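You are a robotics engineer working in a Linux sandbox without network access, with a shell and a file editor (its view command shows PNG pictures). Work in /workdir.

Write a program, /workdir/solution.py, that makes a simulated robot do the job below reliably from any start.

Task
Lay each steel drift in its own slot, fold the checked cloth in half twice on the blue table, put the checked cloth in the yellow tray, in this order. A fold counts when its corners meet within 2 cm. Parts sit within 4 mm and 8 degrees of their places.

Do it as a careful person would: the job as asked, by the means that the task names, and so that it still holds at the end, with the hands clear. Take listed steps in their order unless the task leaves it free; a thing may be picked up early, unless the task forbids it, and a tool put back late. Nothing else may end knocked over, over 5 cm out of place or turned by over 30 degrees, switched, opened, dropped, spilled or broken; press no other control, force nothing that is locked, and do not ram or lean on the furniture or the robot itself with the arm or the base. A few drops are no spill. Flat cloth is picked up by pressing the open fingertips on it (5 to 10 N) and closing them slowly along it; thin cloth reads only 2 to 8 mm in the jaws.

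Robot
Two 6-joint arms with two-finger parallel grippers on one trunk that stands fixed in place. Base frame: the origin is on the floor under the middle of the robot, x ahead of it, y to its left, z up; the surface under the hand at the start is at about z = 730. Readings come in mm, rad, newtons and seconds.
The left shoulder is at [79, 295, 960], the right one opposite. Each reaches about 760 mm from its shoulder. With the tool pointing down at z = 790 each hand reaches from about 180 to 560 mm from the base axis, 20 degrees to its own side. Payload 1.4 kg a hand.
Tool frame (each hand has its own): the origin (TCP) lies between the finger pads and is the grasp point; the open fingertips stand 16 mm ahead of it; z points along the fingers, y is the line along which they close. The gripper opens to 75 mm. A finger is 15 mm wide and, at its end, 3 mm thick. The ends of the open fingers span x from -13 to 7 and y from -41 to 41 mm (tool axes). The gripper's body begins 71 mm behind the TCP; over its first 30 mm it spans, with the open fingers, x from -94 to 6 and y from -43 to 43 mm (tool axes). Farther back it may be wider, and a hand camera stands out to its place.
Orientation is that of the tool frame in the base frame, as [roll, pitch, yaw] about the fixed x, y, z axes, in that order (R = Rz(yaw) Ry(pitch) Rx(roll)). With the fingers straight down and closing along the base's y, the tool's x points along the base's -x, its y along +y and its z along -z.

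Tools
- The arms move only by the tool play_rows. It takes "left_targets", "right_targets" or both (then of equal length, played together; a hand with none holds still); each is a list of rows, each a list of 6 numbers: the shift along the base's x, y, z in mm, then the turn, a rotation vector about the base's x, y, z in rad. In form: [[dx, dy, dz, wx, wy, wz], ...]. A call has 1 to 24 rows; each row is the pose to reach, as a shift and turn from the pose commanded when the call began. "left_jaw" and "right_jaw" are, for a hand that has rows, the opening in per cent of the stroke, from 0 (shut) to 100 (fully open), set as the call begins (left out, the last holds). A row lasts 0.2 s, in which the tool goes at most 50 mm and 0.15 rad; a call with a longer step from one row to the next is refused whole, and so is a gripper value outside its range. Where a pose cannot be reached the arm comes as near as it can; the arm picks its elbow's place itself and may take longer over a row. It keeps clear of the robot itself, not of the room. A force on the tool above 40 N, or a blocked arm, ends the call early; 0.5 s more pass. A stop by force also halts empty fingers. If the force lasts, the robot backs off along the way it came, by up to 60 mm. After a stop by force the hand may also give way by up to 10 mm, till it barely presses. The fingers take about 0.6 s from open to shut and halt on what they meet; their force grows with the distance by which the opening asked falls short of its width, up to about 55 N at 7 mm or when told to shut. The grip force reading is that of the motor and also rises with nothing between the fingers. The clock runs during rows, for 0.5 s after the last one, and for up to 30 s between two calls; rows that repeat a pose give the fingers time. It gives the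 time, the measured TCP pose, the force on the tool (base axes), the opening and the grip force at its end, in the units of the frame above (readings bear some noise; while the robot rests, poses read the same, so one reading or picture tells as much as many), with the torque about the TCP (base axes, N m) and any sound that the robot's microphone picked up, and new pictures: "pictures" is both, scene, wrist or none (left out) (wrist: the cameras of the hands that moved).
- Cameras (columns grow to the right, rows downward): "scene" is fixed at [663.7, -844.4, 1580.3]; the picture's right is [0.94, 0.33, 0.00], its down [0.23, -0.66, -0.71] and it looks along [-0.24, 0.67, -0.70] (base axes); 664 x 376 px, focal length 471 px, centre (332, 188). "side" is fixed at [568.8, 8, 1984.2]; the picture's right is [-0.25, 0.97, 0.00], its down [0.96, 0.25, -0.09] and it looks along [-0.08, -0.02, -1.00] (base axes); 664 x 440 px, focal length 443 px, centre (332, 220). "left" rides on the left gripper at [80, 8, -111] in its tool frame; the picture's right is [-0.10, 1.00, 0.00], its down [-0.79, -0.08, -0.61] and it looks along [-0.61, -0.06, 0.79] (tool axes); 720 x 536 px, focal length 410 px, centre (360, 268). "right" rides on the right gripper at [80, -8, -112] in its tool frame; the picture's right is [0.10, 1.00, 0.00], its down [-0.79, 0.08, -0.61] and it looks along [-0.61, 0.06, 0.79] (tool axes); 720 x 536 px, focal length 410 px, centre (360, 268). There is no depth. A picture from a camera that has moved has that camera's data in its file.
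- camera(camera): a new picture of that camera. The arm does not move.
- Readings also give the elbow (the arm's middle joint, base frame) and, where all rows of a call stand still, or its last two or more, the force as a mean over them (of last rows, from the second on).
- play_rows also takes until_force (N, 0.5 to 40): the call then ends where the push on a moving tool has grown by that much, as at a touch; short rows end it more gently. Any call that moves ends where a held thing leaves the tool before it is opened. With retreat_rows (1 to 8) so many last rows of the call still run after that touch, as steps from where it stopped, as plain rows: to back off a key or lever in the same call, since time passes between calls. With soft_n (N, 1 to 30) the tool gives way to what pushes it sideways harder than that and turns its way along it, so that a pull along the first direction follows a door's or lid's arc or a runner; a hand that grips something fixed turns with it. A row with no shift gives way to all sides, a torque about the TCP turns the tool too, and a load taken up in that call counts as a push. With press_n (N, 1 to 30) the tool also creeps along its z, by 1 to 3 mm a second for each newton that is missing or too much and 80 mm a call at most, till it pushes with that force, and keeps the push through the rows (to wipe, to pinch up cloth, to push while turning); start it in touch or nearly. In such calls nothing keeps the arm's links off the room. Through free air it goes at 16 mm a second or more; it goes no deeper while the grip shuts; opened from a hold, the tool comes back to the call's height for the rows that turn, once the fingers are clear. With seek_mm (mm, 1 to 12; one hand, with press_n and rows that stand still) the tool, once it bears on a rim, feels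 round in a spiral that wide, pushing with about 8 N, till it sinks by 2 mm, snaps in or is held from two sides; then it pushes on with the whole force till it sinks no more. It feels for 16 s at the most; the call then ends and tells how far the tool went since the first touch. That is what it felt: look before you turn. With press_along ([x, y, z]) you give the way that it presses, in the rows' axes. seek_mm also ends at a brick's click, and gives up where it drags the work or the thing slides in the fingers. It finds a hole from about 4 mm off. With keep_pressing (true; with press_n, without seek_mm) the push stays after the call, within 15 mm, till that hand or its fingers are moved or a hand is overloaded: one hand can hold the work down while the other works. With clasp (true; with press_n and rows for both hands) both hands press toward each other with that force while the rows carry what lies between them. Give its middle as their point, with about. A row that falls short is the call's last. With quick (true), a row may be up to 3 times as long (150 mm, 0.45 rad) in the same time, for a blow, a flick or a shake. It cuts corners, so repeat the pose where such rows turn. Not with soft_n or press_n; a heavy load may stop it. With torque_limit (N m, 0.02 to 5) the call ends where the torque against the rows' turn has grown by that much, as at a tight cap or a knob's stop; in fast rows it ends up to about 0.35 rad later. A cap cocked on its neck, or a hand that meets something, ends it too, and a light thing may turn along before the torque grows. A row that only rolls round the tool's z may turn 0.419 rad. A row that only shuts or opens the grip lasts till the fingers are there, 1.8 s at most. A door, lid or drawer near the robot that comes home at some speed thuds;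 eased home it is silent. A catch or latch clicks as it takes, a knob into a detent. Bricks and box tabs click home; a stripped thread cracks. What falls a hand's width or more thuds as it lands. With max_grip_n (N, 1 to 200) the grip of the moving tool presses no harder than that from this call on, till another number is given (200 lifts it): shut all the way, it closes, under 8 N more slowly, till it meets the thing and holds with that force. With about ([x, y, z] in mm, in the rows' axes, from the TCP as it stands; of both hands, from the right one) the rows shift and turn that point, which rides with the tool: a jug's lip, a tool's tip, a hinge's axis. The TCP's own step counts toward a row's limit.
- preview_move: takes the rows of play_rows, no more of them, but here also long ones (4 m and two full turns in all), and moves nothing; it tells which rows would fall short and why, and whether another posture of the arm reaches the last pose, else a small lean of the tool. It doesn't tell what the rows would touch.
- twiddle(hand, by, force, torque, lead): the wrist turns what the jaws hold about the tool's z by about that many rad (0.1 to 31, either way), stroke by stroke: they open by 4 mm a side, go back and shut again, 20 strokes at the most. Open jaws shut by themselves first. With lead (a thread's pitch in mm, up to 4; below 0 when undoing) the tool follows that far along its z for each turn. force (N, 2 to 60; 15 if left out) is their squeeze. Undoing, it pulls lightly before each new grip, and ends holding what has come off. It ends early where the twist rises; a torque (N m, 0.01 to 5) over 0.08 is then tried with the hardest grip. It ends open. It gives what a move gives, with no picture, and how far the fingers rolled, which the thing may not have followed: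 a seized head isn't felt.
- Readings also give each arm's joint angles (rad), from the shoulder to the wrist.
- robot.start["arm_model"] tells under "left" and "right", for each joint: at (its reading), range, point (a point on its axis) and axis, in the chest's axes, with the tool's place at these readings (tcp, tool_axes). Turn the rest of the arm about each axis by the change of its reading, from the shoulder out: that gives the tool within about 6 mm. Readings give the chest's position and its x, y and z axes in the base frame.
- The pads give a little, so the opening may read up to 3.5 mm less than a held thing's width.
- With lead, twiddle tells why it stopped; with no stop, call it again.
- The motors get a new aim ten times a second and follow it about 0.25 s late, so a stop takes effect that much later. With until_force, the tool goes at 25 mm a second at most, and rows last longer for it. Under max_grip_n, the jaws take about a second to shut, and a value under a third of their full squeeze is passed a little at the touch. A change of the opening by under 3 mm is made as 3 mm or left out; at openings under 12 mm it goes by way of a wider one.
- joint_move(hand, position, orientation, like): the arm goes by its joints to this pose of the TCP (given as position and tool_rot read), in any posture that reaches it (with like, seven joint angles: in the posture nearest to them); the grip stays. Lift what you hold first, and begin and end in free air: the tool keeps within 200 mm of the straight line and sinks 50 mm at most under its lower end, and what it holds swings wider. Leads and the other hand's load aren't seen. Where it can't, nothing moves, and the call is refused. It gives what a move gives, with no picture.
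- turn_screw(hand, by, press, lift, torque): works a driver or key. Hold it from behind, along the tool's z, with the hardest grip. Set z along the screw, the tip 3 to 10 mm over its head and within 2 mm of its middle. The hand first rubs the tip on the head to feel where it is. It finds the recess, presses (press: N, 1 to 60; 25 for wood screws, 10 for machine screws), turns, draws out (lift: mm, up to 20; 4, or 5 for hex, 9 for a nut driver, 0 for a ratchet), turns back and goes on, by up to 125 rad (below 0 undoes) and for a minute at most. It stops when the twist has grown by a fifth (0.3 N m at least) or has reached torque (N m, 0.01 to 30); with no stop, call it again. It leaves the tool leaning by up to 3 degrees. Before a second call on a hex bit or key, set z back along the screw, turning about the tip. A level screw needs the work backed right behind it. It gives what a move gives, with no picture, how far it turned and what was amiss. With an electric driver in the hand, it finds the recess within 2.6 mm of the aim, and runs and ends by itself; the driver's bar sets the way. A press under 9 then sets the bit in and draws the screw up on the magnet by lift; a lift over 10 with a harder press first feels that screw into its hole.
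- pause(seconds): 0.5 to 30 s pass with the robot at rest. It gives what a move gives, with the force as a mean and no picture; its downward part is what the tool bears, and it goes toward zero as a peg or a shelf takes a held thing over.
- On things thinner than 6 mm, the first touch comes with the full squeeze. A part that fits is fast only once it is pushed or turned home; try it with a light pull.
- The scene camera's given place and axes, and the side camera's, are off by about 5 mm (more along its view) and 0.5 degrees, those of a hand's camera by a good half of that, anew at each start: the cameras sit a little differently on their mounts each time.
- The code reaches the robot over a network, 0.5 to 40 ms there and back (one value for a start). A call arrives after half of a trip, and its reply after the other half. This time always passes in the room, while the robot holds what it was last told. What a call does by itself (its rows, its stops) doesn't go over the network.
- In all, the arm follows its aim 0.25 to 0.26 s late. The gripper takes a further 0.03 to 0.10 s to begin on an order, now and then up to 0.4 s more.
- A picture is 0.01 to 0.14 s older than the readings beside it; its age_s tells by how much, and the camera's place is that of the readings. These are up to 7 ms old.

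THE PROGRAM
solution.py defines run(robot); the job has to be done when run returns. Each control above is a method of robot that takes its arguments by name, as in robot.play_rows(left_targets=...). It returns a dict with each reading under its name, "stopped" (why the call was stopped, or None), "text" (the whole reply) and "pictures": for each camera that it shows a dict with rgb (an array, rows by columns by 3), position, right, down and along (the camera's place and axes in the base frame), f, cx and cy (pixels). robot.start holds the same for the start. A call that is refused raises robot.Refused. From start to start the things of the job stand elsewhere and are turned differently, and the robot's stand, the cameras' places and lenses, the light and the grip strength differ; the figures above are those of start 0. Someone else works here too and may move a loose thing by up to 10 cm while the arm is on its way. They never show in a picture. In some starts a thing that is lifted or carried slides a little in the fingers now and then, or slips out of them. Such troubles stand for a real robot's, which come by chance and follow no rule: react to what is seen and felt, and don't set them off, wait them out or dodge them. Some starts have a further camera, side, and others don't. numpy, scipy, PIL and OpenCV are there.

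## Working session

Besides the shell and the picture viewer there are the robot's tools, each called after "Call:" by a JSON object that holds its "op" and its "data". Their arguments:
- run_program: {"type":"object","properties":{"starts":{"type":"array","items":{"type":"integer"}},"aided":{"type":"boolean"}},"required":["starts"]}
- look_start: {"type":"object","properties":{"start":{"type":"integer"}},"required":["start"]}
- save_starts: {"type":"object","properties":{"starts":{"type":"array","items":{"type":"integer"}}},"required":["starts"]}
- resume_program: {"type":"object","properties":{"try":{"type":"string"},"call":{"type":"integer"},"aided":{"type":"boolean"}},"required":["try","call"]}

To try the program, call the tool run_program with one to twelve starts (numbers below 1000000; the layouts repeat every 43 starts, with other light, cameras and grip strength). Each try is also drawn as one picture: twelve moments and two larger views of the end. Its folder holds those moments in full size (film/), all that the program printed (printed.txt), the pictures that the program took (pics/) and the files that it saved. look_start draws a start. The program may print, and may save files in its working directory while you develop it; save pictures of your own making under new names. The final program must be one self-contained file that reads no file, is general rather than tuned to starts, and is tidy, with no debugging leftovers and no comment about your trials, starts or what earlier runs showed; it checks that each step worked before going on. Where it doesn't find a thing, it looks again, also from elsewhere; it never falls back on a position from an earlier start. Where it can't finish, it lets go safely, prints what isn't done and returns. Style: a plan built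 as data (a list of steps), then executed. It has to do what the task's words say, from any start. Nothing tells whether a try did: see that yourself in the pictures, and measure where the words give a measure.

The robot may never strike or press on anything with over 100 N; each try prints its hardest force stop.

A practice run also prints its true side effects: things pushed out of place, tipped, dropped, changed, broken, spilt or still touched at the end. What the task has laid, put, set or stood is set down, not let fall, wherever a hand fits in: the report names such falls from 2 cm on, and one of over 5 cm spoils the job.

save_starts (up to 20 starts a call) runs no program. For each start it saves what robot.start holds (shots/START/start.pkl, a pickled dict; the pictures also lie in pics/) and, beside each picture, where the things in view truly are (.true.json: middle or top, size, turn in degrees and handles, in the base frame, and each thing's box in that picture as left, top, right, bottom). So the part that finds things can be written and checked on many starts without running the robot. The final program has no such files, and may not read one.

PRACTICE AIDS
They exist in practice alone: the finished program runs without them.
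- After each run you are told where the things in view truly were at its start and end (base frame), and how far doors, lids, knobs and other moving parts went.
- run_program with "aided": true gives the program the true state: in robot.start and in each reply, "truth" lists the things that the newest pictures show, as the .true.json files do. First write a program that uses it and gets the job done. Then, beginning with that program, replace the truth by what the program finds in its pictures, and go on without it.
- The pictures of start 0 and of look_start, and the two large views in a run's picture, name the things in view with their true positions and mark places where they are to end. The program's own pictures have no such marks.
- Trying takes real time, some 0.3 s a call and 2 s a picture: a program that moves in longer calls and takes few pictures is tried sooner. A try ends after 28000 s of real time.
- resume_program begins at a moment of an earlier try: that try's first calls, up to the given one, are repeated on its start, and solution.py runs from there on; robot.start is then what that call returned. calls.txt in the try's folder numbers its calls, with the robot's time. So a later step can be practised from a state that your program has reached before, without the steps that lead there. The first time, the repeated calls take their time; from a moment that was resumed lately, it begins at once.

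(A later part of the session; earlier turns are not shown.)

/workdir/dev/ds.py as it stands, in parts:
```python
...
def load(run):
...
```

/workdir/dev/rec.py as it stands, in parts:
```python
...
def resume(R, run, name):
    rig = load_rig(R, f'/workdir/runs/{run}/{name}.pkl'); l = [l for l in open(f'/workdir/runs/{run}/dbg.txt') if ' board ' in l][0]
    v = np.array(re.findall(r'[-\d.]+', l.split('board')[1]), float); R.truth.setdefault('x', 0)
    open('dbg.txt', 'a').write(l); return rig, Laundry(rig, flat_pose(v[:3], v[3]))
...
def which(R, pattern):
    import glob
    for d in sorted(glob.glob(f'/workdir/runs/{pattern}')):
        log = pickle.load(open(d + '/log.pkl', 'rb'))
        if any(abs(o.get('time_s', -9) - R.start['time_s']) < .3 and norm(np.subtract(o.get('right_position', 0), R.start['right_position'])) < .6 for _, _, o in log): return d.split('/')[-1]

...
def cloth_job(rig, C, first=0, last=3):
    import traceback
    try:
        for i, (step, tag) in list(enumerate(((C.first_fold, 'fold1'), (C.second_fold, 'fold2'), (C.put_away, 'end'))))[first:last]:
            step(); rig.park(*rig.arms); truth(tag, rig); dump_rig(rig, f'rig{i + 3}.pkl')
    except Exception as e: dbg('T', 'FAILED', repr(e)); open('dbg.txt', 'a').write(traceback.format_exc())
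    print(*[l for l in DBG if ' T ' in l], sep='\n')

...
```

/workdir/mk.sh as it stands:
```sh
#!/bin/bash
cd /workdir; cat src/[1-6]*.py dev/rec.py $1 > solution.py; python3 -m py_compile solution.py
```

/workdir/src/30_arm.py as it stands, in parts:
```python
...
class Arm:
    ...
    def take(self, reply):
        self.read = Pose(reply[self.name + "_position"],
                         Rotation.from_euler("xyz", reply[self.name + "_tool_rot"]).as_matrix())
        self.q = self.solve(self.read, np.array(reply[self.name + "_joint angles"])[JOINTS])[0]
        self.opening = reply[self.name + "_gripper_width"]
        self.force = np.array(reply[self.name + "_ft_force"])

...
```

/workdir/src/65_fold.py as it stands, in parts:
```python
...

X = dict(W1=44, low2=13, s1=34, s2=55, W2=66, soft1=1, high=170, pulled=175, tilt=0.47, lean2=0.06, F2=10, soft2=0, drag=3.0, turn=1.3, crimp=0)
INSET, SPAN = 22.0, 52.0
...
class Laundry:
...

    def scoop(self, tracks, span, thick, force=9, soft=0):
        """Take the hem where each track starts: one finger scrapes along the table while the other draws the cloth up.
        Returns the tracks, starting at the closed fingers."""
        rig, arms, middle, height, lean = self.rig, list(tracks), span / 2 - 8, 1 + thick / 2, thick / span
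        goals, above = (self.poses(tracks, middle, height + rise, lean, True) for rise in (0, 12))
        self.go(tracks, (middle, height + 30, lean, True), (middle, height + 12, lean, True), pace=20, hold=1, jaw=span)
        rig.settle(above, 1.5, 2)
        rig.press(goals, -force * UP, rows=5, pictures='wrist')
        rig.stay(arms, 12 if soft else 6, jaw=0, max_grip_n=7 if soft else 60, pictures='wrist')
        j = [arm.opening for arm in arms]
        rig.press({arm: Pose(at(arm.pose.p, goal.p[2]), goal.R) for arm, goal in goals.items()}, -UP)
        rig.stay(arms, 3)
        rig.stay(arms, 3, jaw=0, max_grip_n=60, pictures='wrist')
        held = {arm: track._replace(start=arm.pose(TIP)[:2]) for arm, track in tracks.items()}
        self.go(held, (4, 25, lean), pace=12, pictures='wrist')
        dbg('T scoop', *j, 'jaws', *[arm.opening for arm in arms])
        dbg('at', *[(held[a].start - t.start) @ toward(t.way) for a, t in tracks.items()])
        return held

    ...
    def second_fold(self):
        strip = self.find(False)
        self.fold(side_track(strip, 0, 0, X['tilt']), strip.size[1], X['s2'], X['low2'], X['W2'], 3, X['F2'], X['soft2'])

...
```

```bash
cd /workdir; sed -n 1,62p src/30_arm.py; cat src/40_survey.py src/60_cloth.py; cat dev/rec.py; cat dev/e31.py dev/e35.py dev/e34.py
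```

```text
# ---------------------------------------------------------------- the arms

STROKE = 75.0
TIP = np.array([0.0, 0.0, 16.0])
FINGER = np.array([[-49.3, 1.89, -34.87], [-5.2, -0.4, 15.4], [5.42, 0.43, 15.76], [6.21, 2.39, 15.83],
                   [6.49, 7.14, -11.96], [7.23, 23.52, -52.97], [4.9, 23.6, -61.3]])
HAND = np.array([[x, y, z] for y in (-1, 1) for x, y, z in (
    (0, 42 * y, 16), (5, 55 * y, -58), (-94, 46 * y, -71), (-94, 46 * y, -110), (100, 32 * y, -100),
    (100, 32 * y, -135), (-85, 38 * y, -200), (-5, 38 * y, -200))])
JOINTS = [0, 1, 3, 4, 5, 6]
JOINT_PLAY = np.array([0.003, 0.011, 0.006, 0.004, 0.004, 0.004])
JOINT_STIFFNESS = np.array([75.0, 75.0, 75.0, 15.0, 15.0, 15.0]) * 1000


def hand_pose(p, yaw=0.0, tilt=0.0):
    """Fingers down, closing across the heading yaw, their tips swung along it by tilt."""
    return Pose(p, rot(UP * yaw) @ rot([0, -tilt, 0]) @ np.diag([-1.0, 1.0, -1.0]))


def tips_at(p, yaw=0.0, tilt=0.0):
    pose = hand_pose(p, yaw, tilt)
    return pose.shifted(-pose.R @ TIP)


def finger(side, opening):
    return (FINGER + [0, opening / 2, 0]) * [1, side, 1]


def cross_matrix(v):
    return np.array([[0, -v[2], v[1]], [v[2], 0, -v[0]], [-v[1], v[0], 0]])


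class Arm:
    """One arm. Its poses are true ones, in the table's frame: the readings are corrected
    by a model of the joints' errors that is learnt from the hand camera's pictures."""

    def __init__(self, name, start):
        self.name, self.side = name, 1 if name == "left" else -1
        model = start["arm_model"][name]
        chest = Pose(start["chest position"], np.array(start["chest axes"]).T)
        self.rest, self.limits = np.array(model["at"])[JOINTS], np.array(model["range"])[JOINTS].T
        self.points, self.axes = chest(model["point"])[JOINTS], unit(np.array(model["axis"])[JOINTS] @ chest.R.T)
        u, _, vt = np.linalg.svd(np.array(model["tool_axes"]).T)
        self.tool = chest * Pose(model["tcp"], u @ vt)
        self.fixes, self.finger_fits, self.load = [], [], 0.0
        self.learn()
        self.take(start)
        self.aim = self.read
        self.drawn_mount = self.mount = self.read.inv() * View(start["pictures"][name]).pose

    def take(self, reply):
        self.read = Pose(reply[self.name + "_position"],
                         Rotation.from_euler("xyz", reply[self.name + "_tool_rot"]).as_matrix())
        self.q = self.solve(self.read, np.array(reply[self.name + "_joint angles"])[JOINTS])[0]
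        self.opening = reply[self.name + "_gripper_width"]
        self.force = np.array(reply[self.name + "_ft_force"])

    def forward(self, q):
        """The tool's pose as it would be read, and its Jacobian."""
        link, points, axes = Pose(np.zeros(3), np.eye(3)), [], []


# ---------------------------------------------------------------- getting to know the arms

def calibrate(rig):
    """Map the table, then let both hands look at it from several sides to learn their true poses."""
    rig.park(*rig.arms)
    scene = rig.scene()
    table = rig.table = Table(scene)
    near, middle = table.near_corner[0], table.far_corner[1] - TABLE_SIZE[1] / 2
    looks = {rig.left: [(500, 250, 900, 0.0, 0.2), (near + 90, middle + 230, 880, 0.0, 0.0),
                        (near + 170, middle + 400, 880, -0.9, 0.0), (near + 190, middle + 130, 880, 0.9, 0.0),
                        (560, 200, 820, -0.3, 0.4)],
             rig.right: [(500, -250, 900, 0.0, 0.2), (400, 0, 880, 0.9, 0.0), (380, -230, 860, 1.8, 0.0),
                         (560, -130, 820, 0.3, 0.4)]}
    taken = []
    for arm, places in looks.items():
        for *p, yaw, tilt in places:
            pose = hand_pose(p, yaw, tilt)
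            if arm.joints_for(pose) is not None:
                rig.move({arm: [pose]}, jaw=STROKE)
                taken.append((arm, arm.q, rig.look(arm)))
        rig.park(arm)
    for _ in range(3):
        tilt = sum((view.fix.scene_tilt for _, _, view in taken if view.fix), np.eye(2, 3) / 0.01 ** 2)
        scene.pose = scene.pose.moved(np.r_[0, 0, 0, 2 * np.linalg.solve(tilt[:, :2], tilt[:, 2]), 0])
        rig.table = Table(scene)
        for arm in rig.arms:
            arm.fixes = []
        for arm, q, view in sorted(taken, key=lambda look: look[2].fix is None):
            if not view.fix and arm.fixes:
                view.pose = arm.forward(q)[0].moved(arm.error(q)) * arm.mount
            rig.place(arm, q, view)
    for arm in rig.arms:
        if len(arm.fixes) < 2:
            raise Trouble(f"the {arm.name} hand's camera cannot find the table")
    return [view for arm, _, view in taken if arm is rig.left]


# ---------------------------------------------------------------- the cloth

CLOTH = 317.0
TRAY, TRAY_RIM = 225.0, 30.0


def plan_colours(table, view, z=TABLE + 1):
    """The picture as a plan view, in log colours measured from those of the bare table, and where it shows anything."""
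    points = PLAN_VIEW + np.float32([0, 0, z - TABLE])
    colours, shown = sample(view.log, view.project(points)), view.shows(points)
    shown &= view.pose.p[2] - z > 0.4 * norm(points - view.pose.p)
    bare = shown & (table.weight > 0)
    usual = np.percentile(warmth(colours[bare]), 50) if bare.any() else 0
    bare &= warmth(colours) <= usual + 0.3
    colours = colours - np.median(colours[bare if bare.any() else shown], 0)
    return np.moveaxis(colours * shown[..., None], 2, 0), shown & (colours.max(2) > -0.55)


def largest(mask, worth):
    count, labels = cv2.connectedComponents(mask.astype(np.uint8))
    sums = np.bincount(labels.ravel(), (worth * mask).ravel(), count)
    return (labels == sums.argmax()) & (sums.max() > 0)


def cloth_marks(table, view, z=TABLE + 1):
    """Where a picture shows cloth colours, where red checks, and where anything but the dark hands."""
    (red, green, blue), shown = plan_colours(table, view, z)
    mask = ((2 * red - 2 * green + blue > 0.36) & table.holds(PLAN_VIEW, -5)).astype(np.uint8)
    for operation, radius in ((cv2.MORPH_OPEN, 1), (cv2.MORPH_CLOSE, 5), (cv2.MORPH_OPEN, 2)):
        mask = cv2.morphologyEx(mask, operation, disk(radius))
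    return mask > 0, red - green > 0.45, shown


def cloth_mask(table, *views, z=TABLE + 1):
    """The ground that the cloth covers: some picture shows cloth there, and none shows anything else."""
    cloth, checks, shown = np.moveaxis([cloth_marks(table, view, z) for view in views], 1, 0)
    mask = cloth.any(0) & ~(shown & ~cloth).any(0)
    return largest(cv2.morphologyEx(mask.astype(np.uint8), cv2.MORPH_OPEN, disk(3)), checks.any(0))


def outline_of(mask):
    contours = cv2.findContours(mask.astype(np.uint8), cv2.RETR_EXTERNAL, cv2.CHAIN_APPROX_NONE)[0]
    return point_of(max(contours, key=len)[:, 0])


def four_corners(outline):
    """Corners of a four-sided outline: near right, far right, far left, near left."""
    box = cv2.boxPoints(cv2.minAreaRect(outline.astype(np.float32))).astype(float)
    box = box[np.argsort(np.arctan2(*(box - box.mean(0)).T[::-1]))]
    box = np.roll(box, -unit(np.roll(box, -1, 0) - box)[:, 0].argmax(), 0)
    lines = []
    for a, b in zip(box, np.roll(box, -1, 0)):
        along = unit(b - a)
        out = np.array([along[1], -along[0]])
        t, depth = (outline - a) @ along / norm(b - a), (a - outline) @ out
        vx, vy, x, y = cv2.fitLine(outline[(abs(t - 0.5) < 0.4) & (depth < 35)].astype(np.float32),
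                                   cv2.DIST_HUBER, 0, 0.01, 0.01).ravel()
        lines.append([-vy, vx, vx * y - vy * x])
    lines = np.array(lines)
    return np.array([np.linalg.solve(lines[[i - 1, i], :2], lines[[i - 1, i], 2]) for i in range(4)])


Patch = namedtuple("Patch", "centre yaw size filling")


def patch_of(mask):
    """The rectangle that a mask shows; its yaw is within 45 degrees of straight ahead."""
    c = four_corners(outline_of(mask))
    ahead, left = (c[1] - c[0] + c[2] - c[3]) / 2, (c[3] - c[0] + c[2] - c[1]) / 2
    yaw = heading(unit(ahead) * norm(ahead) + [left[1], -left[0]])
    return Patch(c.mean(0), yaw, np.array([norm(ahead), norm(left)]), mask.sum() * CELL ** 2 / norm(ahead) / norm(left))


def plan_points(patch, points):
    return flat_pose(at(patch.centre, 0), patch.yaw)(np.c_[points, np.zeros(len(points))])[:, :2]


def gap_to(patch, points):
    """How far the nearest of these points lies outside the rectangle."""
    local = (np.asarray(points)[:, :2] - patch.centre) @ rot(UP * patch.yaw)[:2, :2]
    return (abs(local) - patch.size / 2).max(1).min()


def rim_of(patch):
    corners = np.array([[-1, -1], [1, -1], [1, 1], [-1, 1], [-1, -1]]) * patch.size / 2
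    return plan_points(patch, np.vstack([np.linspace(a, b, 20) for a, b in zip(corners, corners[1:])]))


def tray_mask(table, *views):
    yellow, other = False, False
    for view in views:
        (_, green, blue), shown = plan_colours(table, view, TABLE + TRAY_RIM)
        mask = cv2.morphologyEx((green - blue > 0.55).astype(np.uint8), cv2.MORPH_CLOSE, disk(3)) > 0
        yellow, other = yellow | mask, other | (shown & ~mask)
    mask = cv2.morphologyEx((yellow & ~other).astype(np.uint8), cv2.MORPH_OPEN, disk(2))
    return largest(mask * table.holds(PLAN_VIEW, -20), np.ones(mask.shape))


import pickle, time
np.set_printoptions(suppress=True, precision=2, linewidth=200)
class Rec:
    def __init__(s, robot):
        s.r = robot; s.start = robot.start; s.Refused = robot.Refused; s.log = [('start', {}, robot.start)]; s.truth = {}; s.note(robot.start)
    def note(s, o):
        for t in o.get('truth') or []: s.truth[t['name']] = t
        s.last = o
    def __getattr__(s, name):
        def f(**k):
            o = getattr(s.r, name)(**k); s.log.append((name, k, o)); s.note(o)
            if o.get('stopped'): print('  STOP', len(s.log) - 1, o['stopped'])
            if 'out of reach' in o['text']: print('  REACH', len(s.log) - 1)
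            return o
        return f
    def save(s): pickle.dump(s.log, open('log.pkl', 'wb'))
    @property
    def n(s): return len(s.log) - 1
DEG = np.array([1, 1, 1, 57.3, 57.3, 57.3])
import os
def dump_rig(rig, name='rig.pkl'):
    def enc(o):
        if isinstance(o, Pose): return ('Pose', o.p, o.R)
        if isinstance(o, (list, tuple)): return [enc(x) for x in o]
        return o
    pickle.dump([{k: enc(v) for k, v in vars(o).items()} for o in rig.arms + [rig.table]], open(name, 'wb'))
def load_rig(R, path):
    def dec(o):
        if isinstance(o, tuple): return Pose(*o[1:])
        if isinstance(o, list): return [dec(x) for x in o]
        return o
    objs = [object.__new__(c) for c in (Arm, Arm, Table)]
    for o, d in zip(objs, pickle.load(open(path, 'rb'))): vars(o).update({k: dec(v) for k, v in d.items()})
    rig = object.__new__(Rig); rig.robot = R; rig.left, rig.right = rig.arms = objs[:2]; rig.table = objs[2]; rig.pictures = {}
    return rig
def ticket(name):
    for i in range(1000):
        try: os.mkdir(f'/workdir/dev/tickets/{name}_{i}'); return i
        except FileExistsError: pass
def run(robot):
    R = Rec(robot)
    try: go(R)
    finally: R.save()
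DBG = []
def dbg(*a):
    DBG.append(' '.join(str(np.round(x, 2) if isinstance(x, (float, np.floating)) else np.round(x, 1) if isinstance(x, np.ndarray) else x) for x in (REC[0].n if REC else 0,) + a))
    open('dbg.txt', 'a').write(DBG[-1] + '\n')
REC = []
def run(robot):
    R = Rec(robot); REC.append(R)
    try: go(R)
    finally: R.save()

def truth(tag, rig, pictures='both'):
    R = REC[0]
    if not R.truth: return
    rig.stay(rig.arms, 1, pictures=pictures); t = R.truth['checked cloth']; c = np.array(t['own_corners'])
    dbg('T', tag, ' '.join(','.join(str(int(v)) for v in p) for p in np.r_[c[:1] - [0, 0, 731], c[1:] - at(c[0], 731)]), 'top', t.get('top_z'), 'pairs', int(norm(c[0] - c[3])), int(norm(c[1] - c[2])), 'all', int(norm(c[:, None] - c).max()), 'jaws', *[a.opening for a in rig.arms])
def resume(R, run, name):
    rig = load_rig(R, f'/workdir/runs/{run}/{name}.pkl'); l = [l for l in open(f'/workdir/runs/{run}/dbg.txt') if ' board ' in l][0]
    v = np.array(re.findall(r'[-\d.]+', l.split('board')[1]), float); R.truth.setdefault('x', 0)
    open('dbg.txt', 'a').write(l); return rig, Laundry(rig, flat_pose(v[:3], v[3]))
def corners(rig, N, t):
    rig.stay(rig.arms, 1, pictures='scene'); c = np.array(REC[0].truth['checked cloth']['own_corners']) - at(N, 731)
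    return (c @ rot(UP * t)).round().astype(int)
def catch_up(rig, run, first, last):
    log = pickle.load(open(f'/workdir/runs/{run}/log.pkl', 'rb'))
    for n, k, o in log[first + 1:last + 1]:
        if n != 'play_rows': continue
        for a in rig.arms:
            a.take(o)
            if a.name + '_targets' in k: a.aim = a.read if o['stopped'] or 'out of reach' in o['text'] else a.aim.moved(np.array(k[a.name + '_targets'][-1]))

def which(R, pattern):
    import glob
    for d in sorted(glob.glob(f'/workdir/runs/{pattern}')):
        log = pickle.load(open(d + '/log.pkl', 'rb'))
        if any(abs(o.get('time_s', -9) - R.start['time_s']) < .3 and norm(np.subtract(o.get('right_position', 0), R.start['right_position'])) < .6 for _, _, o in log): return d.split('/')[-1]

def truth(tag, rig, pictures='both'):
    R = REC[0]
    if not R.truth: return
    rig.stay(rig.arms, 1, pictures=pictures); t = R.truth['checked cloth']; c = np.array(t['own_corners'])
    rel = lambda v: ','.join(str(int(x)) for x in v); worst = int(norm(c[:, None] - c).max())
    if tag in ('fold1', 'hanging'): dbg('T', tag, 'L', rel(c[3] - c[0]), 'R', rel(c[2] - c[1]), 'top', int(t['top_z'] - 730), 'jaws', *[a.opening for a in rig.arms])
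    elif tag in ('fold2', 'end'): dbg('T', tag, *[rel((c[i] - c[1])[:2]) for i in (2, 3, 0)], 'ALL', worst, 'top', int(t['top_z'] - 730))
    else: dbg('t', tag, *[rel(p - [0, 0, 731]) for p in c], 'jaws', *[a.opening for a in rig.arms])
def cloth_job(rig, C, first=0, last=3):
    import traceback
    try:
        for i, (step, tag) in list(enumerate(((C.first_fold, 'fold1'), (C.second_fold, 'fold2'), (C.put_away, 'end'))))[first:last]:
            step(); rig.park(*rig.arms); truth(tag, rig); dump_rig(rig, f'rig{i + 3}.pkl')
    except Exception as e: dbg('T', 'FAILED', repr(e)); open('dbg.txt', 'a').write(traceback.format_exc())
    print(*[l for l in DBG if ' T ' in l], sep='\n')

def truth(tag, rig, pictures='both'):
    R = REC[0]
    if not R.truth: return
    rig.stay(rig.arms, 1, pictures=pictures); t = R.truth['checked cloth']; c = np.array(t['own_corners'])
    rel = lambda v: ','.join(str(int(x)) for x in v); worst = int(norm(c[:, None] - c).max())

    if tag == 'fold1': dbg('T', tag, 'L', rel(c[0] - c[3]), 'R', rel(c[1] - c[2]), 'top', int(t['top_z'] - 730))
    elif tag in ('fold2', 'end'): dbg('T', tag, *[rel(c[i] - c[3]) for i in (0, 1, 2)], 'ALL', worst, 'top', int(t['top_z'] - 730))
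    else: dbg('t', tag, *[rel(p - [0, 0, 731]) for p in c], 'jaws', *[a.opening for a in rig.arms])
VAR = [dict()]
def go(R):
    rig = Rig(R); calibrate(rig); dump_rig(rig); B = Workbench(rig); B.find_board(); dbg('board', B.board.p, B.board.yaw)
    try:
        for insist in (False, True):
            for d in DRIFTS[::-1]: B.lay(d, insist)
    except Trouble as e: dbg('T', 'FAILED', e)
    rig.park(*rig.arms); dump_rig(rig, 'rig2.pkl'); dbg('done')
    k = ticket('t'); X.update(VAR[k % len(VAR)]); print('variant', k % len(VAR))
    cloth_job(rig, Laundry(rig, B.board), 0, 2)
def go(R):
    run = which(R, '074_start*'); rig, C = resume(R, run, 'rig3'); print(run)
    for a in rig.arms: a.take(R.start); a.aim = a.read
    cloth_job(rig, C, 1, 2)
def cs(rig, pictures='scene'):
    rig.stay(rig.arms, 1, pictures=pictures); return np.array(REC[0].truth['checked cloth']['own_corners'])
def grab(C, tracks, W, gap, F, t, mode):
    rig = C.rig; arms = rig.arms; inner = W - gap
    def at_(w, rise=0, lean=None):
        lean = min(t / w, 0.25) if lean is None else lean
        return C.poses(tracks, W / 2 - gap + (W - w) / 4, 1 + w / 2 * lean + rise, lean, True)
    rig.move({a: [at_(W, 30)[a], at_(W, 12)[a]] for a in arms}, pace=20, hold=1, jaw=W, max_grip_n=200)
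    rig.settle(at_(W, 12), 1.5, 2); rig.press(at_(W), -F * UP, rows=5); j = []
    if mode == 'step':
        for w in (W - 14, 30, 18):
            rig.press(at_(w), -F * UP, rows=2, jaw=w); j.append(round(arms[0].opening))
        rig.stay(arms, 1, pictures='wrist'); goals = at_(18)
        rig.stay(arms, 4, jaw=0, max_grip_n=60)
    else:
        goals = at_(W); rig.stay(arms, 14 if mode == 'soft' else 6, jaw=0, max_grip_n=7 if mode == 'soft' else 60, pictures='wrist')
    j = [a.opening for a in arms]
    rig.press({a: Pose(at(a.pose.p, goals[a].p[2]), goals[a].R) for a in arms}, -UP); rig.stay(arms, 3); rig.stay(arms, 3, jaw=0, max_grip_n=60)
    return {a: tr._replace(start=a.pose(TIP)[:2]) for a, tr in tracks.items()}, j
TR = [[(52, 8, 10, 3, 'step'), (70, 8, 10, 3, 'step'), (70, 8, 10, 3, 'full'), (52, 8, 10, 3, 'full'), (70, 8, 6, 3, 'soft'), (52, 8, 6, 4.5, 'step')] * 2]
def go(R):
    run = which(R, '074_start*'); rig, C = resume(R, run, 'rig3')
    for a in rig.arms: a.take(R.start); a.aim = a.read
    k = ticket('u'); home = None
    for T in np.roll(np.array(TR[0], object), -k, 0):
      try:
        strip = C.find(False)
        if home is None: home = strip.centre
        if (home - strip.centre) @ toward(strip.yaw) > 20:
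            tr = {rig.right: Track(strip.centre, strip.yaw).moved(50, 0, np.pi / 2)}; d = (home - strip.centre) @ toward(strip.yaw) + 12
            C.go(tr, (0, 60), (0, 15), jaw=40, max_grip_n=200, pace=30); rig.press(C.poses(tr, 0, 3), -3 * UP); tr = {rig.right: tr[rig.right].moved(0, -d)}
            C.go(tr, (0, 3), pace=10, hold=2, force=-3 * UP); C.go(tr, (0, 20), (0, 80)); strip = C.find(False)
        c0 = cs(rig); top = R.truth['checked cloth']['top_z'] - 730; u = toward(strip.yaw)
        edge = side_track(strip, 0, 0, 0.47); tracks = {a: edge.moved(0, a.side * (80 - INSET)) for a in rig.arms}
        C.hover(tracks, 0, 0.06)
        seen = {a: C.corner(rig.look(a), t, a.side, INSET)._replace(way=t.way) for a, t in tracks.items()}
        held, j = grab(C, seen, *T); n = R.n
        C.go(held, (2, 25, .05), (8, 60, .05), pace=12); c = cs(rig, 'wrist'); jj = [a.opening for a in rig.arms]; tip = rig.left.pose(TIP)
        print(n, tuple(T), 'before', int((c0[0] - c0[3])[:2] @ u), int(top), 'jaws', *j, '>', *jj, 'z top/bot', *(c[[0, 3], 2] - tip[2]).round().astype(int), 's', *(316 - (c[[1, 2], :2] - tip[:2]) @ u - 12).round().astype(int), 'OK' if min(c[[0, 3], 2]) > 755 and jj[1] > 1 else 'LOST')
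        C.go(held, (0, 30), (-8, 16), pace=12, hold=1); rig.stay(rig.arms, 5, jaw=60); C.go(held, (-15, 35), (-10, 90))
      except Trouble as e: print(e); break
```

```bash
cd /workdir; cat dev/lay.py; python3 dev/lay.py; sed -n 1,30p src/50_board.py; cat dev/mm.py
```

```text
import json,numpy as np
for s in range(43):
    T={}
    for c in('scene','side'):
        for t in json.load(open(f'shots/{s}/pics/000_{c}.true.json'))['things']: T[t['name']]=t
    C=np.array(T['checked cloth']['own_corners']); d=C[2]-C[1]; tr=T['yellow tray']
    print(s,'tab',[int(v) for v in T['blue table']['top'][:2]],'cl',[int(v) for v in C.mean(0)[:2]],round(np.degrees(np.arctan2(d[1],d[0]))),'tr',[int(v) for v in tr.get('centre',tr.get('top'))[:2]],end=' | ' if s%3<2 else '\n')
0 tab [545, -15] cl [494, -94] 8 tr [422, -390] | 1 tab [545, 35] cl [487, -34] 7 tr [429, -353] | 2 tab [595, -15] cl [518, -72] 8 tr [495, -387]
3 tab [545, 35] cl [437, -30] 9 tr [479, -329] | 4 tab [595, 35] cl [516, -30] 11 tr [560, -338] | 5 tab [545, -15] cl [521, -91] 6 tr [504, -377]
6 tab [545, -15] cl [487, -84] 7 tr [534, -403] | 7 tab [545, 35] cl [450, -38] 3 tr [461, -355] | 8 tab [595, 35] cl [564, -28] 2 tr [587, -342]
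9 tab [545, 35] cl [487, -34] 7 tr [568, -346] | 10 tab [595, -15] cl [537, -84] 7 tr [522, -403] | 11 tab [595, 35] cl [548, -40] 8 tr [542, -329]
12 tab [595, -15] cl [603, -86] 4 tr [562, -370] | 13 tab [595, 35] cl [537, -34] 7 tr [587, -355] | 14 tab [495, 35] cl [443, -48] 8 tr [374, -344]
15 tab [595, -65] cl [576, -138] 5 tr [439, -448] | 16 tab [595, 35] cl [506, -25] 10 tr [613, -318] | 17 tab [495, 35] cl [480, -16] 5 tr [390, -348]
18 tab [495, -15] cl [437, -84] 7 tr [510, -387] | 19 tab [495, 35] cl [476, -14] 14 tr [377, -344] | 20 tab [545, 85] cl [487, 15] 7 tr [602, -293]
21 tab [495, 35] cl [437, -34] 7 tr [471, -320] | 22 tab [545, -15] cl [487, -84] 7 tr [464, -406] | 23 tab [545, -65] cl [466, -125] 0 tr [386, -449]
24 tab [545, -15] cl [468, -83] 9 tr [429, -382] | 25 tab [545, -15] cl [494, -92] 8 tr [483, -386] | 26 tab [545, -15] cl [487, -84] 7 tr [488, -407]
27 tab [495, 35] cl [437, -34] 7 tr [396, -344] | 28 tab [545, -15] cl [473, -68] 4 tr [530, -381] | 29 tab [545, -15] cl [470, -66] 6 tr [483, -405]
30 tab [545, -15] cl [487, -84] 7 tr [502, -407] | 31 tab [545, -15] cl [487, -84] 7 tr [557, -367] | 32 tab [595, -65] cl [487, -137] 7 tr [566, -421]
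33 tab [595, 85] cl [588, 33] -1 tr [474, -305] | 34 tab [495, 85] cl [428, 27] 7 tr [400, -293] | 35 tab [545, 85] cl [467, 6] 8 tr [529, -282]
36 tab [595, 35] cl [519, -25] 5 tr [511, -344] | 37 tab [495, 35] cl [404, -37] 8 tr [476, -342] | 38 tab [545, 85] cl [471, 20] 7 tr [444, -292]
39 tab [595, 35] cl [582, -30] 6 tr [592, -336] | 40 tab [595, -15] cl [537, -84] 7 tr [541, -387] | 41 tab [545, -15] cl [487, -84] 7 tr [427, -397]
42 tab [545, 35] cl [467, -45] 7 tr [509, -340] | 

# ---------------------------------------------------------------- finding the board and the drifts

Drift = namedtuple("Drift", "name length pin slot")
DRIFTS = [Drift("tiny", 62, 2.5, -96), Drift("stubby", 84, 3.3, -48), Drift("short", 106, 4.1, 0),
          Drift("medium", 128, 5.1, 48), Drift("long", 150, 5.7, 96)]
HEX_CORNER, HEX_FLAT, PIN_LENGTH = 9.24, 8.0, 24.2
SLOT_FLOOR, SLOT_DEPTH = TABLE + 16.0, 8.0
BOARD_SIZE = np.array([168.0, 227.0])


def brackets():
    """The edges and the solid blocks of the brackets that form the slots, in the board's frame."""
    edges, blocks = [], []
    for drift in DRIFTS:
        end = drift.length / 2 + 1.4
        plan = np.array([(18, -14), (end + 4, -14), (end + 4, 14), (18, 14),
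                         (18, 10), (end, 10), (end, -10), (18, -10)])
        for side in (-1, 1):
            low, high = (np.c_[plan * [side, 1] + [0, drift.slot], np.full(8, z)] for z in (0, SLOT_DEPTH))
            for k in range(8):
                edges += [*pieces(low[k - 1], low[k], 14), *pieces(high[k - 1], high[k], 14), [low[k], high[k]]]
            blocks += [np.vstack([low[k], high[k]]) for k in ([0, 1, 6, 7], [1, 2, 5, 6], [2, 3, 4, 5])]
    return np.array(edges), np.array(blocks)


BRACKET_EDGES, BRACKET_BLOCKS = brackets()


import pickle,sys,cv2,numpy as np,glob
# usage: mm.py ncols run:idx:cam ...   (idx may be negative; zoomed on the cloth)
ims=[]
for a in sys.argv[2:]:
    r,i,c=a.split(':'); d=sorted(glob.glob(f'runs/{r}*'))[0]; log=pickle.load(open(d+'/log.pkl','rb')); i=int(i); i=max(j for j in range(i%len(log)+1) if c in log[j][2].get('pictures',{})); o=log[i][2]; p=o['pictures'][c]; r_=p['rgb'][:,:,::-1]
    if c in('scene','side'):
        T=[t for t in o.get('truth') or [] if t['name']=='checked cloth']
        X=np.array(T[0].get('centre',T[0].get('middle')) if T else [450,-60,730.],float); q=X-p['position']; u=p['f']*(q@p['right'])/(q@p['along'])+p['cx']; v=p['f']*(q@p['down'])/(q@p['along'])+p['cy']
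        k=2.9; im=cv2.warpAffine(r_,np.array([[k,0,240-k*u],[0,k,160-k*v]]),(480,320),flags=cv2.INTER_CUBIC)
    else: im=cv2.resize(r_[:480],(480,320),interpolation=cv2.INTER_AREA)
    cv2.putText(im,f'{d[5:]} {i} {c}',(5,18),0,0.6,(0,255,0),2); ims.append(im)
n=int(sys.argv[1])
while len(ims)%n: ims.append(ims[0]*0)
cv2.imwrite('dev/m1.png',np.vstack([np.hstack(ims[i:i+n]) for i in range(0,len(ims),n)]))
```

```bash
cd /workdir; python3 - <<'E'
s=open('src/65_fold.py').read()
s=s.replace("def scoop(self, tracks, span, thick, force=9, soft=0):","def scoop(self, tracks, span, thick, force=9, soft=0, gap=8):")
s=s.replace("span / 2 - 8, 1 + thick / 2, thick / span","span / 2 - gap, (1 + thick / 2 if gap > 0 else 3), thick / span")
s=s.replace("X['W2'], 3, X['F2'], X['soft2'])","X['W2'], X['t2'], X['F2'], X['soft2'], X['gap2'])")
s=s.replace("crimp=0)","t2=3, gap2=8)")
open('src/65_fold.py','w').write(s)
E
cat > dev/e36.py <<'E'
def go(R):
    run = which(R, '074_start*'); rig, C = resume(R, run, 'rig3'); print(run)
    for a in rig.arms: a.take(R.start); a.aim = a.read
    X.update(W2=50, t2=0, gap2=-9, s2=56, soft2=0, F2=10)
    cloth_job(rig, C, 1, 2)
E
./mk.sh dev/e36.py; ls runs | tail -12
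```

```text
072_start9
073_start9
074_start12
074_start14
074_start15
074_start20
074_start3
074_start33
075_start15
076_start15
077_start3
078_start33
```

Call:
{"op": "resume_program", "data": {"try": "074_start33", "call": 272, "aided": true}}

```text
start 33: the program ran to its end; ended at 538 s after 30 calls; force stops 0; side effects: none; picture: runs/079_start33/film.png
truly, at the start (base frame, mm): long drift middle [395.0, 266.0, 738.0], turned -91.0 degrees; medium drift middle [386.0, 436.0, 738.0], turned 67.0 degrees; short drift middle [496.0, 245.0, 738.0], turned -88.0 degrees; stubby drift middle [335.0, 284.0, 738.0], turned 84.0 degrees; tiny drift middle [487.0, 463.0, 738.0], turned -118.0 degrees; checked cloth middle [586.0, 34.0, 731.0], its own corners [[435.0, 196.0, 731.0], [427.0, -120.0, 731.0], [740.0, -128.0, 731.0], [750.0, 187.0, 731.0]], 100% lying open; blue table top [595.0, 85.0, 730.0], turned -90.0 degrees; yellow tray top [474.0, -305.0, 734.0], turned -86.0 degrees; yellow tray middle [474.0, -305.0, 745.0], turned -86.0 degrees
truly, at the end (base frame, mm): long drift middle [629.0, 436.0, 754.0], turned 0.0 degrees; medium drift middle [629.0, 387.0, 754.0], turned 0.0 degrees; short drift middle [629.0, 340.0, 754.0], turned 0.0 degrees; stubby drift middle [629.0, 291.0, 754.0], turned 0.0 degrees; tiny drift middle [631.0, 243.0, 754.0], turned -180.0 degrees; checked cloth middle [434.0, 3.0, 736.0], its own corners [[478.0, 84.0, 745.0], [541.0, 67.0, 737.0], [546.0, 63.0, 731.0], [315.0, -51.0, 731.0]], 32% lying open; blue table top [595.0, 85.0, 730.0], turned -90.0 degrees; yellow tray top [474.0, -305.0, 734.0], turned -86.0 degrees; yellow tray middle [474.0, -305.0, 745.0], turned -86.0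 degrees
074_start33
15 T scoop 2.6 3.6 jaws 2.3 1.8
30 T fold2 163,135,14 226,118,6 231,114,0 ALL 257 top 33
```

Call:
{"op": "resume_program", "data": {"try": "074_start20", "call": 207, "aided": true}}

```text
start 20: the program ran to its end; ended at 428 s after 30 calls; force stops 0; side effects: none; picture: runs/080_start20/film.png
truly, at the start (base frame, mm): long drift middle [435.0, 348.0, 738.0], turned -90.0 degrees; medium drift middle [336.0, 382.0, 738.0], turned -89.0 degrees; short drift middle [396.0, 190.0, 738.0], turned 171.0 degrees; stubby drift middle [479.0, 509.0, 738.0], turned 40.0 degrees; tiny drift middle [482.0, 251.0, 738.0], turned 84.0 degrees; checked cloth middle [485.0, 15.0, 731.0], its own corners [[312.0, 153.0, 731.0], [350.0, -160.0, 731.0], [662.0, -123.0, 731.0], [625.0, 191.0, 731.0]], 100% lying open; blue table top [545.0, 85.0, 730.0], turned -90.0 degrees; yellow tray top [602.0, -293.0, 734.0], turned -91.0 degrees
truly, at the end (base frame, mm): long drift middle [579.0, 435.0, 754.0], turned 0.0 degrees; medium drift middle [579.0, 388.0, 754.0], turned 1.0 degrees; short drift middle [579.0, 339.0, 754.0], turned 180.0 degrees; stubby drift middle [579.0, 291.0, 754.0], turned 0.0 degrees; tiny drift middle [579.0, 243.0, 754.0], turned 0.0 degrees; checked cloth middle [425.0, 12.0, 735.0], its own corners [[540.0, 46.0, 750.0], [538.0, 50.0, 734.0], [541.0, 51.0, 731.0], [322.0, 32.0, 743.0]], 28% lying open; blue table top [545.0, 85.0, 730.0], turned -90.0 degrees; yellow tray top [602.0, -293.0, 734.0], turned -91.0 degrees; yellow tray middle [602.0, -293.0, 745.0], turned -91.0 degrees
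074_start20
15 T scoop 4.7 2.2 jaws 2.2 2.2
30 T fold2 218,14,7 216,18,-9 219,19,-12 ALL 220 top 27
```

Call:
{"op": "resume_program", "data": {"try": "074_start14", "call": 198, "aided": true}}

```text
start 14: the program ran to its end; ended at 389 s after 29 calls; force stops 0; side effects: none; picture: runs/081_start14/film.png
truly, at the start (base frame, mm): long drift middle [292.0, 326.0, 738.0], turned -84.0 degrees; medium drift middle [240.0, 157.0, 738.0], turned -91.0 degrees; short drift middle [402.0, 254.0, 738.0], turned -83.0 degrees; stubby drift middle [400.0, 408.0, 738.0], turned 25.0 degrees; tiny drift middle [241.0, 299.0, 738.0], turned 101.0 degrees; checked cloth middle [441.0, -49.0, 731.0], its own corners [[266.0, 87.0, 731.0], [308.0, -225.0, 731.0], [619.0, -184.0, 731.0], [579.0, 128.0, 731.0]], 100% lying open; blue table top [495.0, 35.0, 730.0], turned -90.0 degrees; yellow tray top [374.0, -344.0, 734.0], turned -95.0 degrees; yellow tray middle [374.0, -344.0, 745.0], turned -95.0 degrees
truly, at the end (base frame, mm): long drift middle [529.0, 385.0, 754.0], turned 0.0 degrees; medium drift middle [529.0, 338.0, 754.0], turned 0.0 degrees; short drift middle [529.0, 290.0, 754.0], turned 0.0 degrees; stubby drift middle [529.0, 242.0, 754.0], turned 0.0 degrees; tiny drift middle [529.0, 195.0, 754.0], turned 0.0 degrees; checked cloth middle [403.0, -3.0, 736.0], its own corners [[518.0, 32.0, 735.0], [514.0, 44.0, 733.0], [516.0, 50.0, 731.0], [306.0, -13.0, 772.0]], 30% lying open; blue table top [495.0, 35.0, 730.0], turned -90.0 degrees; yellow tray top [374.0, -344.0, 734.0], turned -95.0 degrees; yellow tray middle [374.0, -344.0, 745.0], turned -95.0 degrees
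074_start14
14 T scoop 2.7 2.7 jaws 2.7 2.4
29 T fold2 212,45,-37 208,57,-39 210,63,-41 ALL 223 top 42
```

```bash
cd /workdir; for d in runs/07[4-9]* runs/08*; do echo $d $(grep -E "scoop| at " $d/dbg.txt | tail -2) $(grep fold2 $d/dbg.txt | sed 's/.*ALL/ALL/'); done; cat dev/zz.py
```

```text
runs/074_start12 207 T scoop 8.1 14.7 jaws 1.8 2.1 207 at 21.13 25.44 ALL 184 top 30
runs/074_start14 213 T scoop 5.1 12.9 jaws 2.1 2.4 213 at 20.95 17.06 ALL 38 top 36
runs/074_start15 208 T scoop 2.9 16.2 jaws 2.4 10.4 208 at 23.39 19.5 ALL 184 top 31
runs/074_start20 221 T scoop 9.4 14.0 jaws 2.2 2.9 221 at 20.17 18.08 ALL 31 top 29
runs/074_start3 228 T scoop 3.1 14.9 jaws 2.2 1.9 228 at 22.11 17.13 ALL 64 top 46
runs/074_start33 287 T scoop 2.6 11.4 jaws 1.8 2.3 287 at 20.65 18.85 ALL 241 top 28
runs/075_start15
runs/076_start15 15 T scoop 3.8 3.9 jaws 2.9 3.8 15 at 25.69 24.04 ALL 62 top 36
runs/077_start3 14 T scoop 7.4 4.0 jaws 7.1 3.7 14 at 26.22 23.53 ALL 16 top 19
runs/078_start33 15 T scoop 6.5 6.0 jaws 2.3 3.6 15 at 25.91 23.5 ALL 184 top 44
runs/079_start33 15 T scoop 2.6 3.6 jaws 2.3 1.8 15 at 30.21 28.56 ALL 257 top 33
runs/080_start20 15 T scoop 4.7 2.2 jaws 2.2 2.2 15 at 32.19 28.94 ALL 220 top 27
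runs/081_start14 14 T scoop 2.7 2.7 jaws 2.7 2.4 14 at 33.98 33.09 ALL 223 top 42
import pickle,cv2,numpy as np,sys,glob
# usage: zz.py ncols run:idx:cam ...  (zoom on the fingertips)
ims=[]
for a in sys.argv[2:]:
    r,i,c=a.split(':'); d=sorted(glob.glob(f'runs/{r}*'))[0]; log=pickle.load(open(d+'/log.pkl','rb')); i=int(i)
    while c not in log[i][2].get('pictures',{}): i-=1
    im=cv2.resize(log[i][2]['pictures'][c]['rgb'][60:345,170:550,::-1],(380,285),interpolation=cv2.INTER_CUBIC)
    cv2.putText(im,f'{r} {i}',(5,18),0,0.6,(0,255,0),2); ims.append(im)
n=int(sys.argv[1])
while len(ims)%n: ims.append(ims[0]*0)
cv2.imwrite('dev/m1.png',np.vstack([np.hstack(ims[i:i+n]) for i in range(0,len(ims),n)]))
```

```bash
cd /workdir; python3 - <<'E'
import pickle
for r in ('078_start33','077_start3','076_start15'):
    log=pickle.load(open(f'runs/{r}/log.pkl','rb'))
    print(r)
    for i in range(8,17):
        n,k,o=log[i]; print(i,len(k.get('left_targets',[])),k.get('left_jaw'),k.get('max_grip_n'),'->',o.get('left_gripper_width'),o.get('left_finger_force'),o.get('left_position'),o.get('left_ft_force'),list(o['pictures']),o['stopped'])
E
python3 dev/zz.py 4 078:10:left 078:11:left 078:14:left 078:15:left 077:9:left 077:10:left 077:13:left 077:14:left
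```

```text
078_start33
8 2 None None -> 66.0 0.0 [392.4, 89.1, 762.3] [-1.2, 0.1, 0.1] [] None
9 0 None None -> 66.0 0.2 [392.4, 89.1, 762.3] [-0.7, 1.4, 0.3] [] None
10 6 None None -> 66.0 0.1 [384.9, 93.5, 748.2] [-1.6, 0.8, 12.2] ['right', 'left'] None
11 6 0.0 60 -> 6.5 17.4 [393.9, 88.5, 748.7] [0.0, 0.1, 11.4] ['right', 'left'] None
12 5 None None -> 2.3 53.2 [393.2, 88.5, 750.9] [-1.4, 0.5, 3.1] [] None
13 3 None None -> 2.3 52.8 [393.2, 88.4, 750.9] [-0.7, -0.8, 2.2] [] None
14 3 0.0 60 -> 2.3 53.3 [393.1, 88.4, 750.9] [-1.2, 0.4, 1.3] ['right', 'left'] None
15 4 None None -> 2.3 53.2 [396.3, 87.0, 773.3] [0.4, 0.0, -0.7] ['right', 'left'] None
16 12 None None -> 2.3 52.8 [389.2, 93.0, 918.8] [-0.4, -0.2, -1.0] [] None
077_start3
8 2 None None -> 65.4 0.0 [354.5, 89.5, 765.4] [-0.8, 0.2, 0.1] [] None
9 6 None None -> 65.4 0.1 [348.2, 93.1, 750.3] [-1.1, 1.9, 14.2] ['right', 'left'] None
10 6 0.0 60 -> 7.4 15.2 [355.0, 89.1, 750.8] [-0.3, -0.9, 10.2] ['right', 'left'] None
11 5 None None -> 7.1 13.2 [355.7, 87.3, 753.5] [0.3, 0.6, 2.7] [] None
12 3 None None -> 7.1 13.6 [355.7, 87.3, 753.5] [0.1, -0.5, 2.4] [] None
13 3 0.0 60 -> 7.1 13.4 [355.7, 87.3, 753.6] [1.5, 0.2, 1.8] ['right', 'left'] None
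14 3 None None -> 7.1 12.5 [358.2, 86.6, 775.8] [-0.1, 0.0, -1.7] ['right', 'left'] None
15 12 None None -> 7.1 12.7 [342.8, 95.8, 921.3] [0.0, 0.3, -0.8] [] None
16 1 None None -> 7.1 12.5 [342.8, 95.7, 921.3] [0.0, 0.2, -0.6] ['scene', 'right', 'left'] None
076_start15
8 2 None None -> 65.8 0.1 [424.7, 116.3, 757.3] [-1.7, 0.9, 1.0] [] None
9 2 None None -> 65.8 0.0 [432.5, 114.6, 765.9] [-1.1, 0.1, -0.3] [] None
10 6 None None -> 65.7 0.0 [422.7, 120.5, 747.3] [-1.0, 2.0, 12.3] ['right', 'left'] None
11 6 0.0 60 -> 3.8 11.3 [431.0, 115.2, 747.9] [-0.6, 1.5, 11.7] ['right', 'left'] None
12 5 None None -> 2.9 7.0 [428.6, 114.4, 750.0] [-1.1, 0.1, 0.4] [] None
13 3 None None -> 2.9 7.1 [428.7, 114.4, 750.1] [-0.8, 0.4, 1.4] [] None
14 3 0.0 60 -> 2.9 7.0 [428.7, 114.4, 750.1] [-1.1, 0.8, 2.1] ['right', 'left'] None
15 4 None None -> 2.9 6.9 [432.9, 112.5, 774.0] [0.2, 0.3, -0.6] ['right', 'left'] None
16 12 None None -> 2.9 6.9 [409.5, 127.4, 915.6] [-0.1, 0.7, -0.5] [] None
```

View /workdir/dev/m1.png

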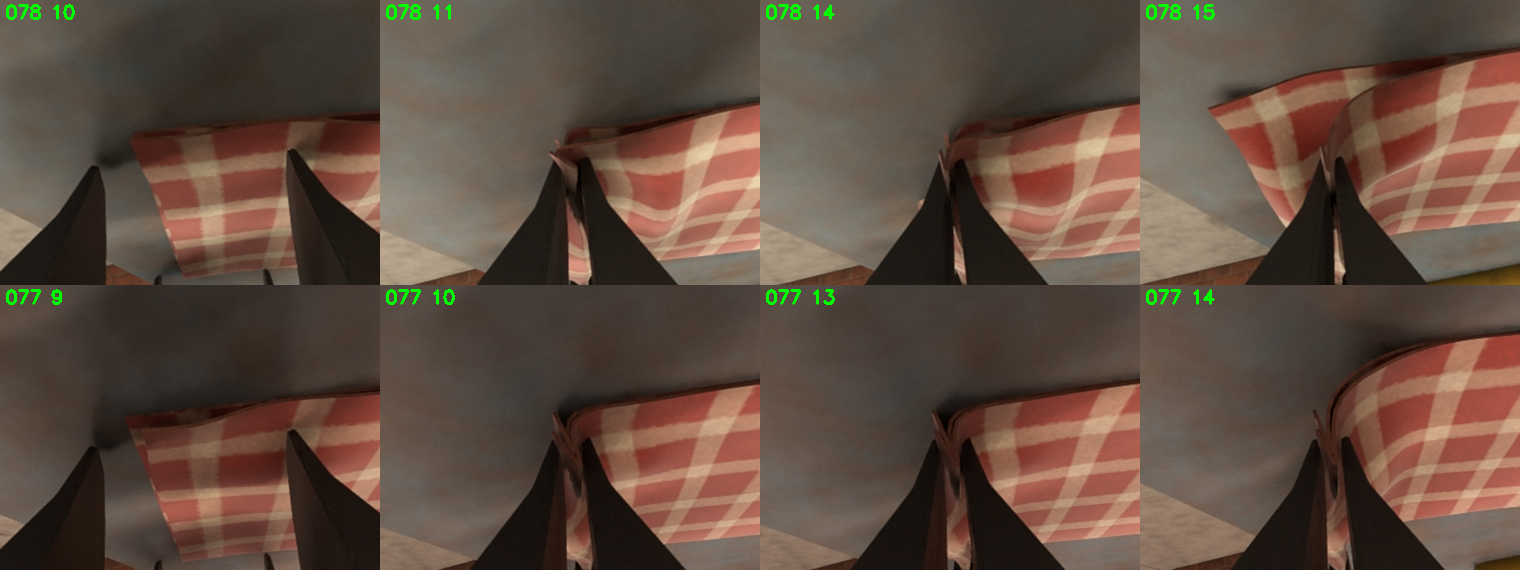

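```bash
cd /workdir; cat > dev/e36.py <<'E'
def go(R):
    run = which(R, '074_start*'); rig, C = resume(R, run, 'rig3'); print(run)
    for a in rig.arms: a.take(R.start); a.aim = a.read
    X.update(W2=66, t2=2.5, gap2=8, s2=55, soft2=0, F2=19)
    cloth_job(rig, C, 1, 2)
E
./mk.sh dev/e36.py
```

```text
(no output)
```

Call:
{"op": "resume_program", "data": {"try": "074_start33", "call": 272, "aided": true}}

```text
start 33: the program ran to its end; ended at 537 s after 30 calls; force stops 0; side effects: none; picture: runs/082_start33/film.png
truly, at the start (base frame, mm): long drift middle [395.0, 266.0, 738.0], turned -91.0 degrees; medium drift middle [386.0, 436.0, 738.0], turned 67.0 degrees; short drift middle [496.0, 245.0, 738.0], turned -88.0 degrees; stubby drift middle [335.0, 284.0, 738.0], turned 84.0 degrees; tiny drift middle [487.0, 463.0, 738.0], turned -118.0 degrees; checked cloth middle [586.0, 34.0, 731.0], its own corners [[435.0, 196.0, 731.0], [427.0, -120.0, 731.0], [740.0, -128.0, 731.0], [750.0, 187.0, 731.0]], 100% lying open; blue table top [595.0, 85.0, 730.0], turned -90.0 degrees; yellow tray top [474.0, -305.0, 734.0], turned -86.0 degrees; yellow tray middle [474.0, -305.0, 745.0], turned -86.0 degrees
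truly, at the end (base frame, mm): long drift middle [629.0, 436.0, 754.0], turned 0.0 degrees; medium drift middle [629.0, 387.0, 754.0], turned 0.0 degrees; short drift middle [629.0, 340.0, 754.0], turned 0.0 degrees; stubby drift middle [629.0, 291.0, 754.0], turned 0.0 degrees; tiny drift middle [631.0, 243.0, 754.0], turned -180.0 degrees; checked cloth middle [458.0, 11.0, 736.0], its own corners [[562.0, 50.0, 744.0], [537.0, 76.0, 733.0], [540.0, 75.0, 731.0], [500.0, 82.0, 736.0]], 27% lying open; blue table top [595.0, 85.0, 730.0], turned -90.0 degrees; yellow tray top [474.0, -305.0, 734.0], turned -86.0 degrees; yellow tray middle [474.0, -305.0, 745.0], turned -86.0 degrees
074_start33
15 T scoop 7.3 3.4 jaws 2.3 3.1
30 T fold2 62,-32,8 37,-6,-3 40,-7,-5 ALL 70 top 32
```

Call:
{"op": "resume_program", "data": {"try": "074_start20", "call": 207, "aided": true}}

```text
start 20: the program ran to its end; ended at 425 s after 30 calls; force stops 0; side effects: none; picture: runs/083_start20/film.png
truly, at the start (base frame, mm): long drift middle [435.0, 348.0, 738.0], turned -90.0 degrees; medium drift middle [336.0, 382.0, 738.0], turned -89.0 degrees; short drift middle [396.0, 190.0, 738.0], turned 171.0 degrees; stubby drift middle [479.0, 509.0, 738.0], turned 40.0 degrees; tiny drift middle [482.0, 251.0, 738.0], turned 84.0 degrees; checked cloth middle [485.0, 15.0, 731.0], its own corners [[312.0, 153.0, 731.0], [350.0, -160.0, 731.0], [662.0, -123.0, 731.0], [625.0, 191.0, 731.0]], 100% lying open; blue table top [545.0, 85.0, 730.0], turned -90.0 degrees; yellow tray top [602.0, -293.0, 734.0], turned -91.0 degrees
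truly, at the end (base frame, mm): long drift middle [579.0, 435.0, 754.0], turned 0.0 degrees; medium drift middle [579.0, 388.0, 754.0], turned 1.0 degrees; short drift middle [579.0, 339.0, 754.0], turned 180.0 degrees; stubby drift middle [579.0, 291.0, 754.0], turned 0.0 degrees; tiny drift middle [579.0, 243.0, 754.0], turned 0.0 degrees; checked cloth middle [400.0, 26.0, 734.0], its own corners [[496.0, 72.0, 734.0], [494.0, 71.0, 733.0], [496.0, 72.0, 731.0], [486.0, 75.0, 748.0]], 27% lying open; blue table top [545.0, 85.0, 730.0], turned -90.0 degrees; yellow tray top [602.0, -293.0, 734.0], turned -91.0 degrees; yellow tray middle [602.0, -293.0, 745.0], turned -91.0 degrees
074_start20
15 T scoop 6.5 2.9 jaws 5.8 2.9
30 T fold2 10,-3,-14 8,-4,-15 10,-3,-17 ALL 19 top 26
```

Call:
{"op": "resume_program", "data": {"try": "074_start14", "call": 198, "aided": true}}

```text
start 14: the program ran to its end; ended at 384 s after 28 calls; force stops 0; side effects: none; picture: runs/084_start14/film.png
truly, at the start (base frame, mm): long drift middle [292.0, 326.0, 738.0], turned -84.0 degrees; medium drift middle [240.0, 157.0, 738.0], turned -91.0 degrees; short drift middle [402.0, 254.0, 738.0], turned -83.0 degrees; stubby drift middle [400.0, 408.0, 738.0], turned 25.0 degrees; tiny drift middle [241.0, 299.0, 738.0], turned 101.0 degrees; checked cloth middle [441.0, -49.0, 731.0], its own corners [[266.0, 87.0, 731.0], [308.0, -225.0, 731.0], [619.0, -184.0, 731.0], [579.0, 128.0, 731.0]], 100% lying open; blue table top [495.0, 35.0, 730.0], turned -90.0 degrees; yellow tray top [374.0, -344.0, 734.0], turned -95.0 degrees; yellow tray middle [374.0, -344.0, 745.0], turned -95.0 degrees
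truly, at the end (base frame, mm): long drift middle [529.0, 385.0, 754.0], turned 0.0 degrees; medium drift middle [529.0, 338.0, 754.0], turned 0.0 degrees; short drift middle [529.0, 290.0, 754.0], turned 0.0 degrees; stubby drift middle [529.0, 242.0, 754.0], turned 0.0 degrees; tiny drift middle [529.0, 195.0, 754.0], turned 0.0 degrees; checked cloth middle [401.0, 11.0, 733.0], its own corners [[497.0, 51.0, 734.0], [495.0, 53.0, 733.0], [498.0, 58.0, 731.0], [487.0, 59.0, 744.0]], 27% lying open; blue table top [495.0, 35.0, 730.0], turned -90.0 degrees; yellow tray top [374.0, -344.0, 734.0], turned -95.0 degrees; yellow tray middle [374.0, -344.0, 745.0], turned -95.0 degrees
074_start14
15 T scoop 6.9 3.6 jaws 6.3 3.0
28 T fold2 10,-8,-10 8,-6,-11 11,-1,-13 ALL 17 top 17
```

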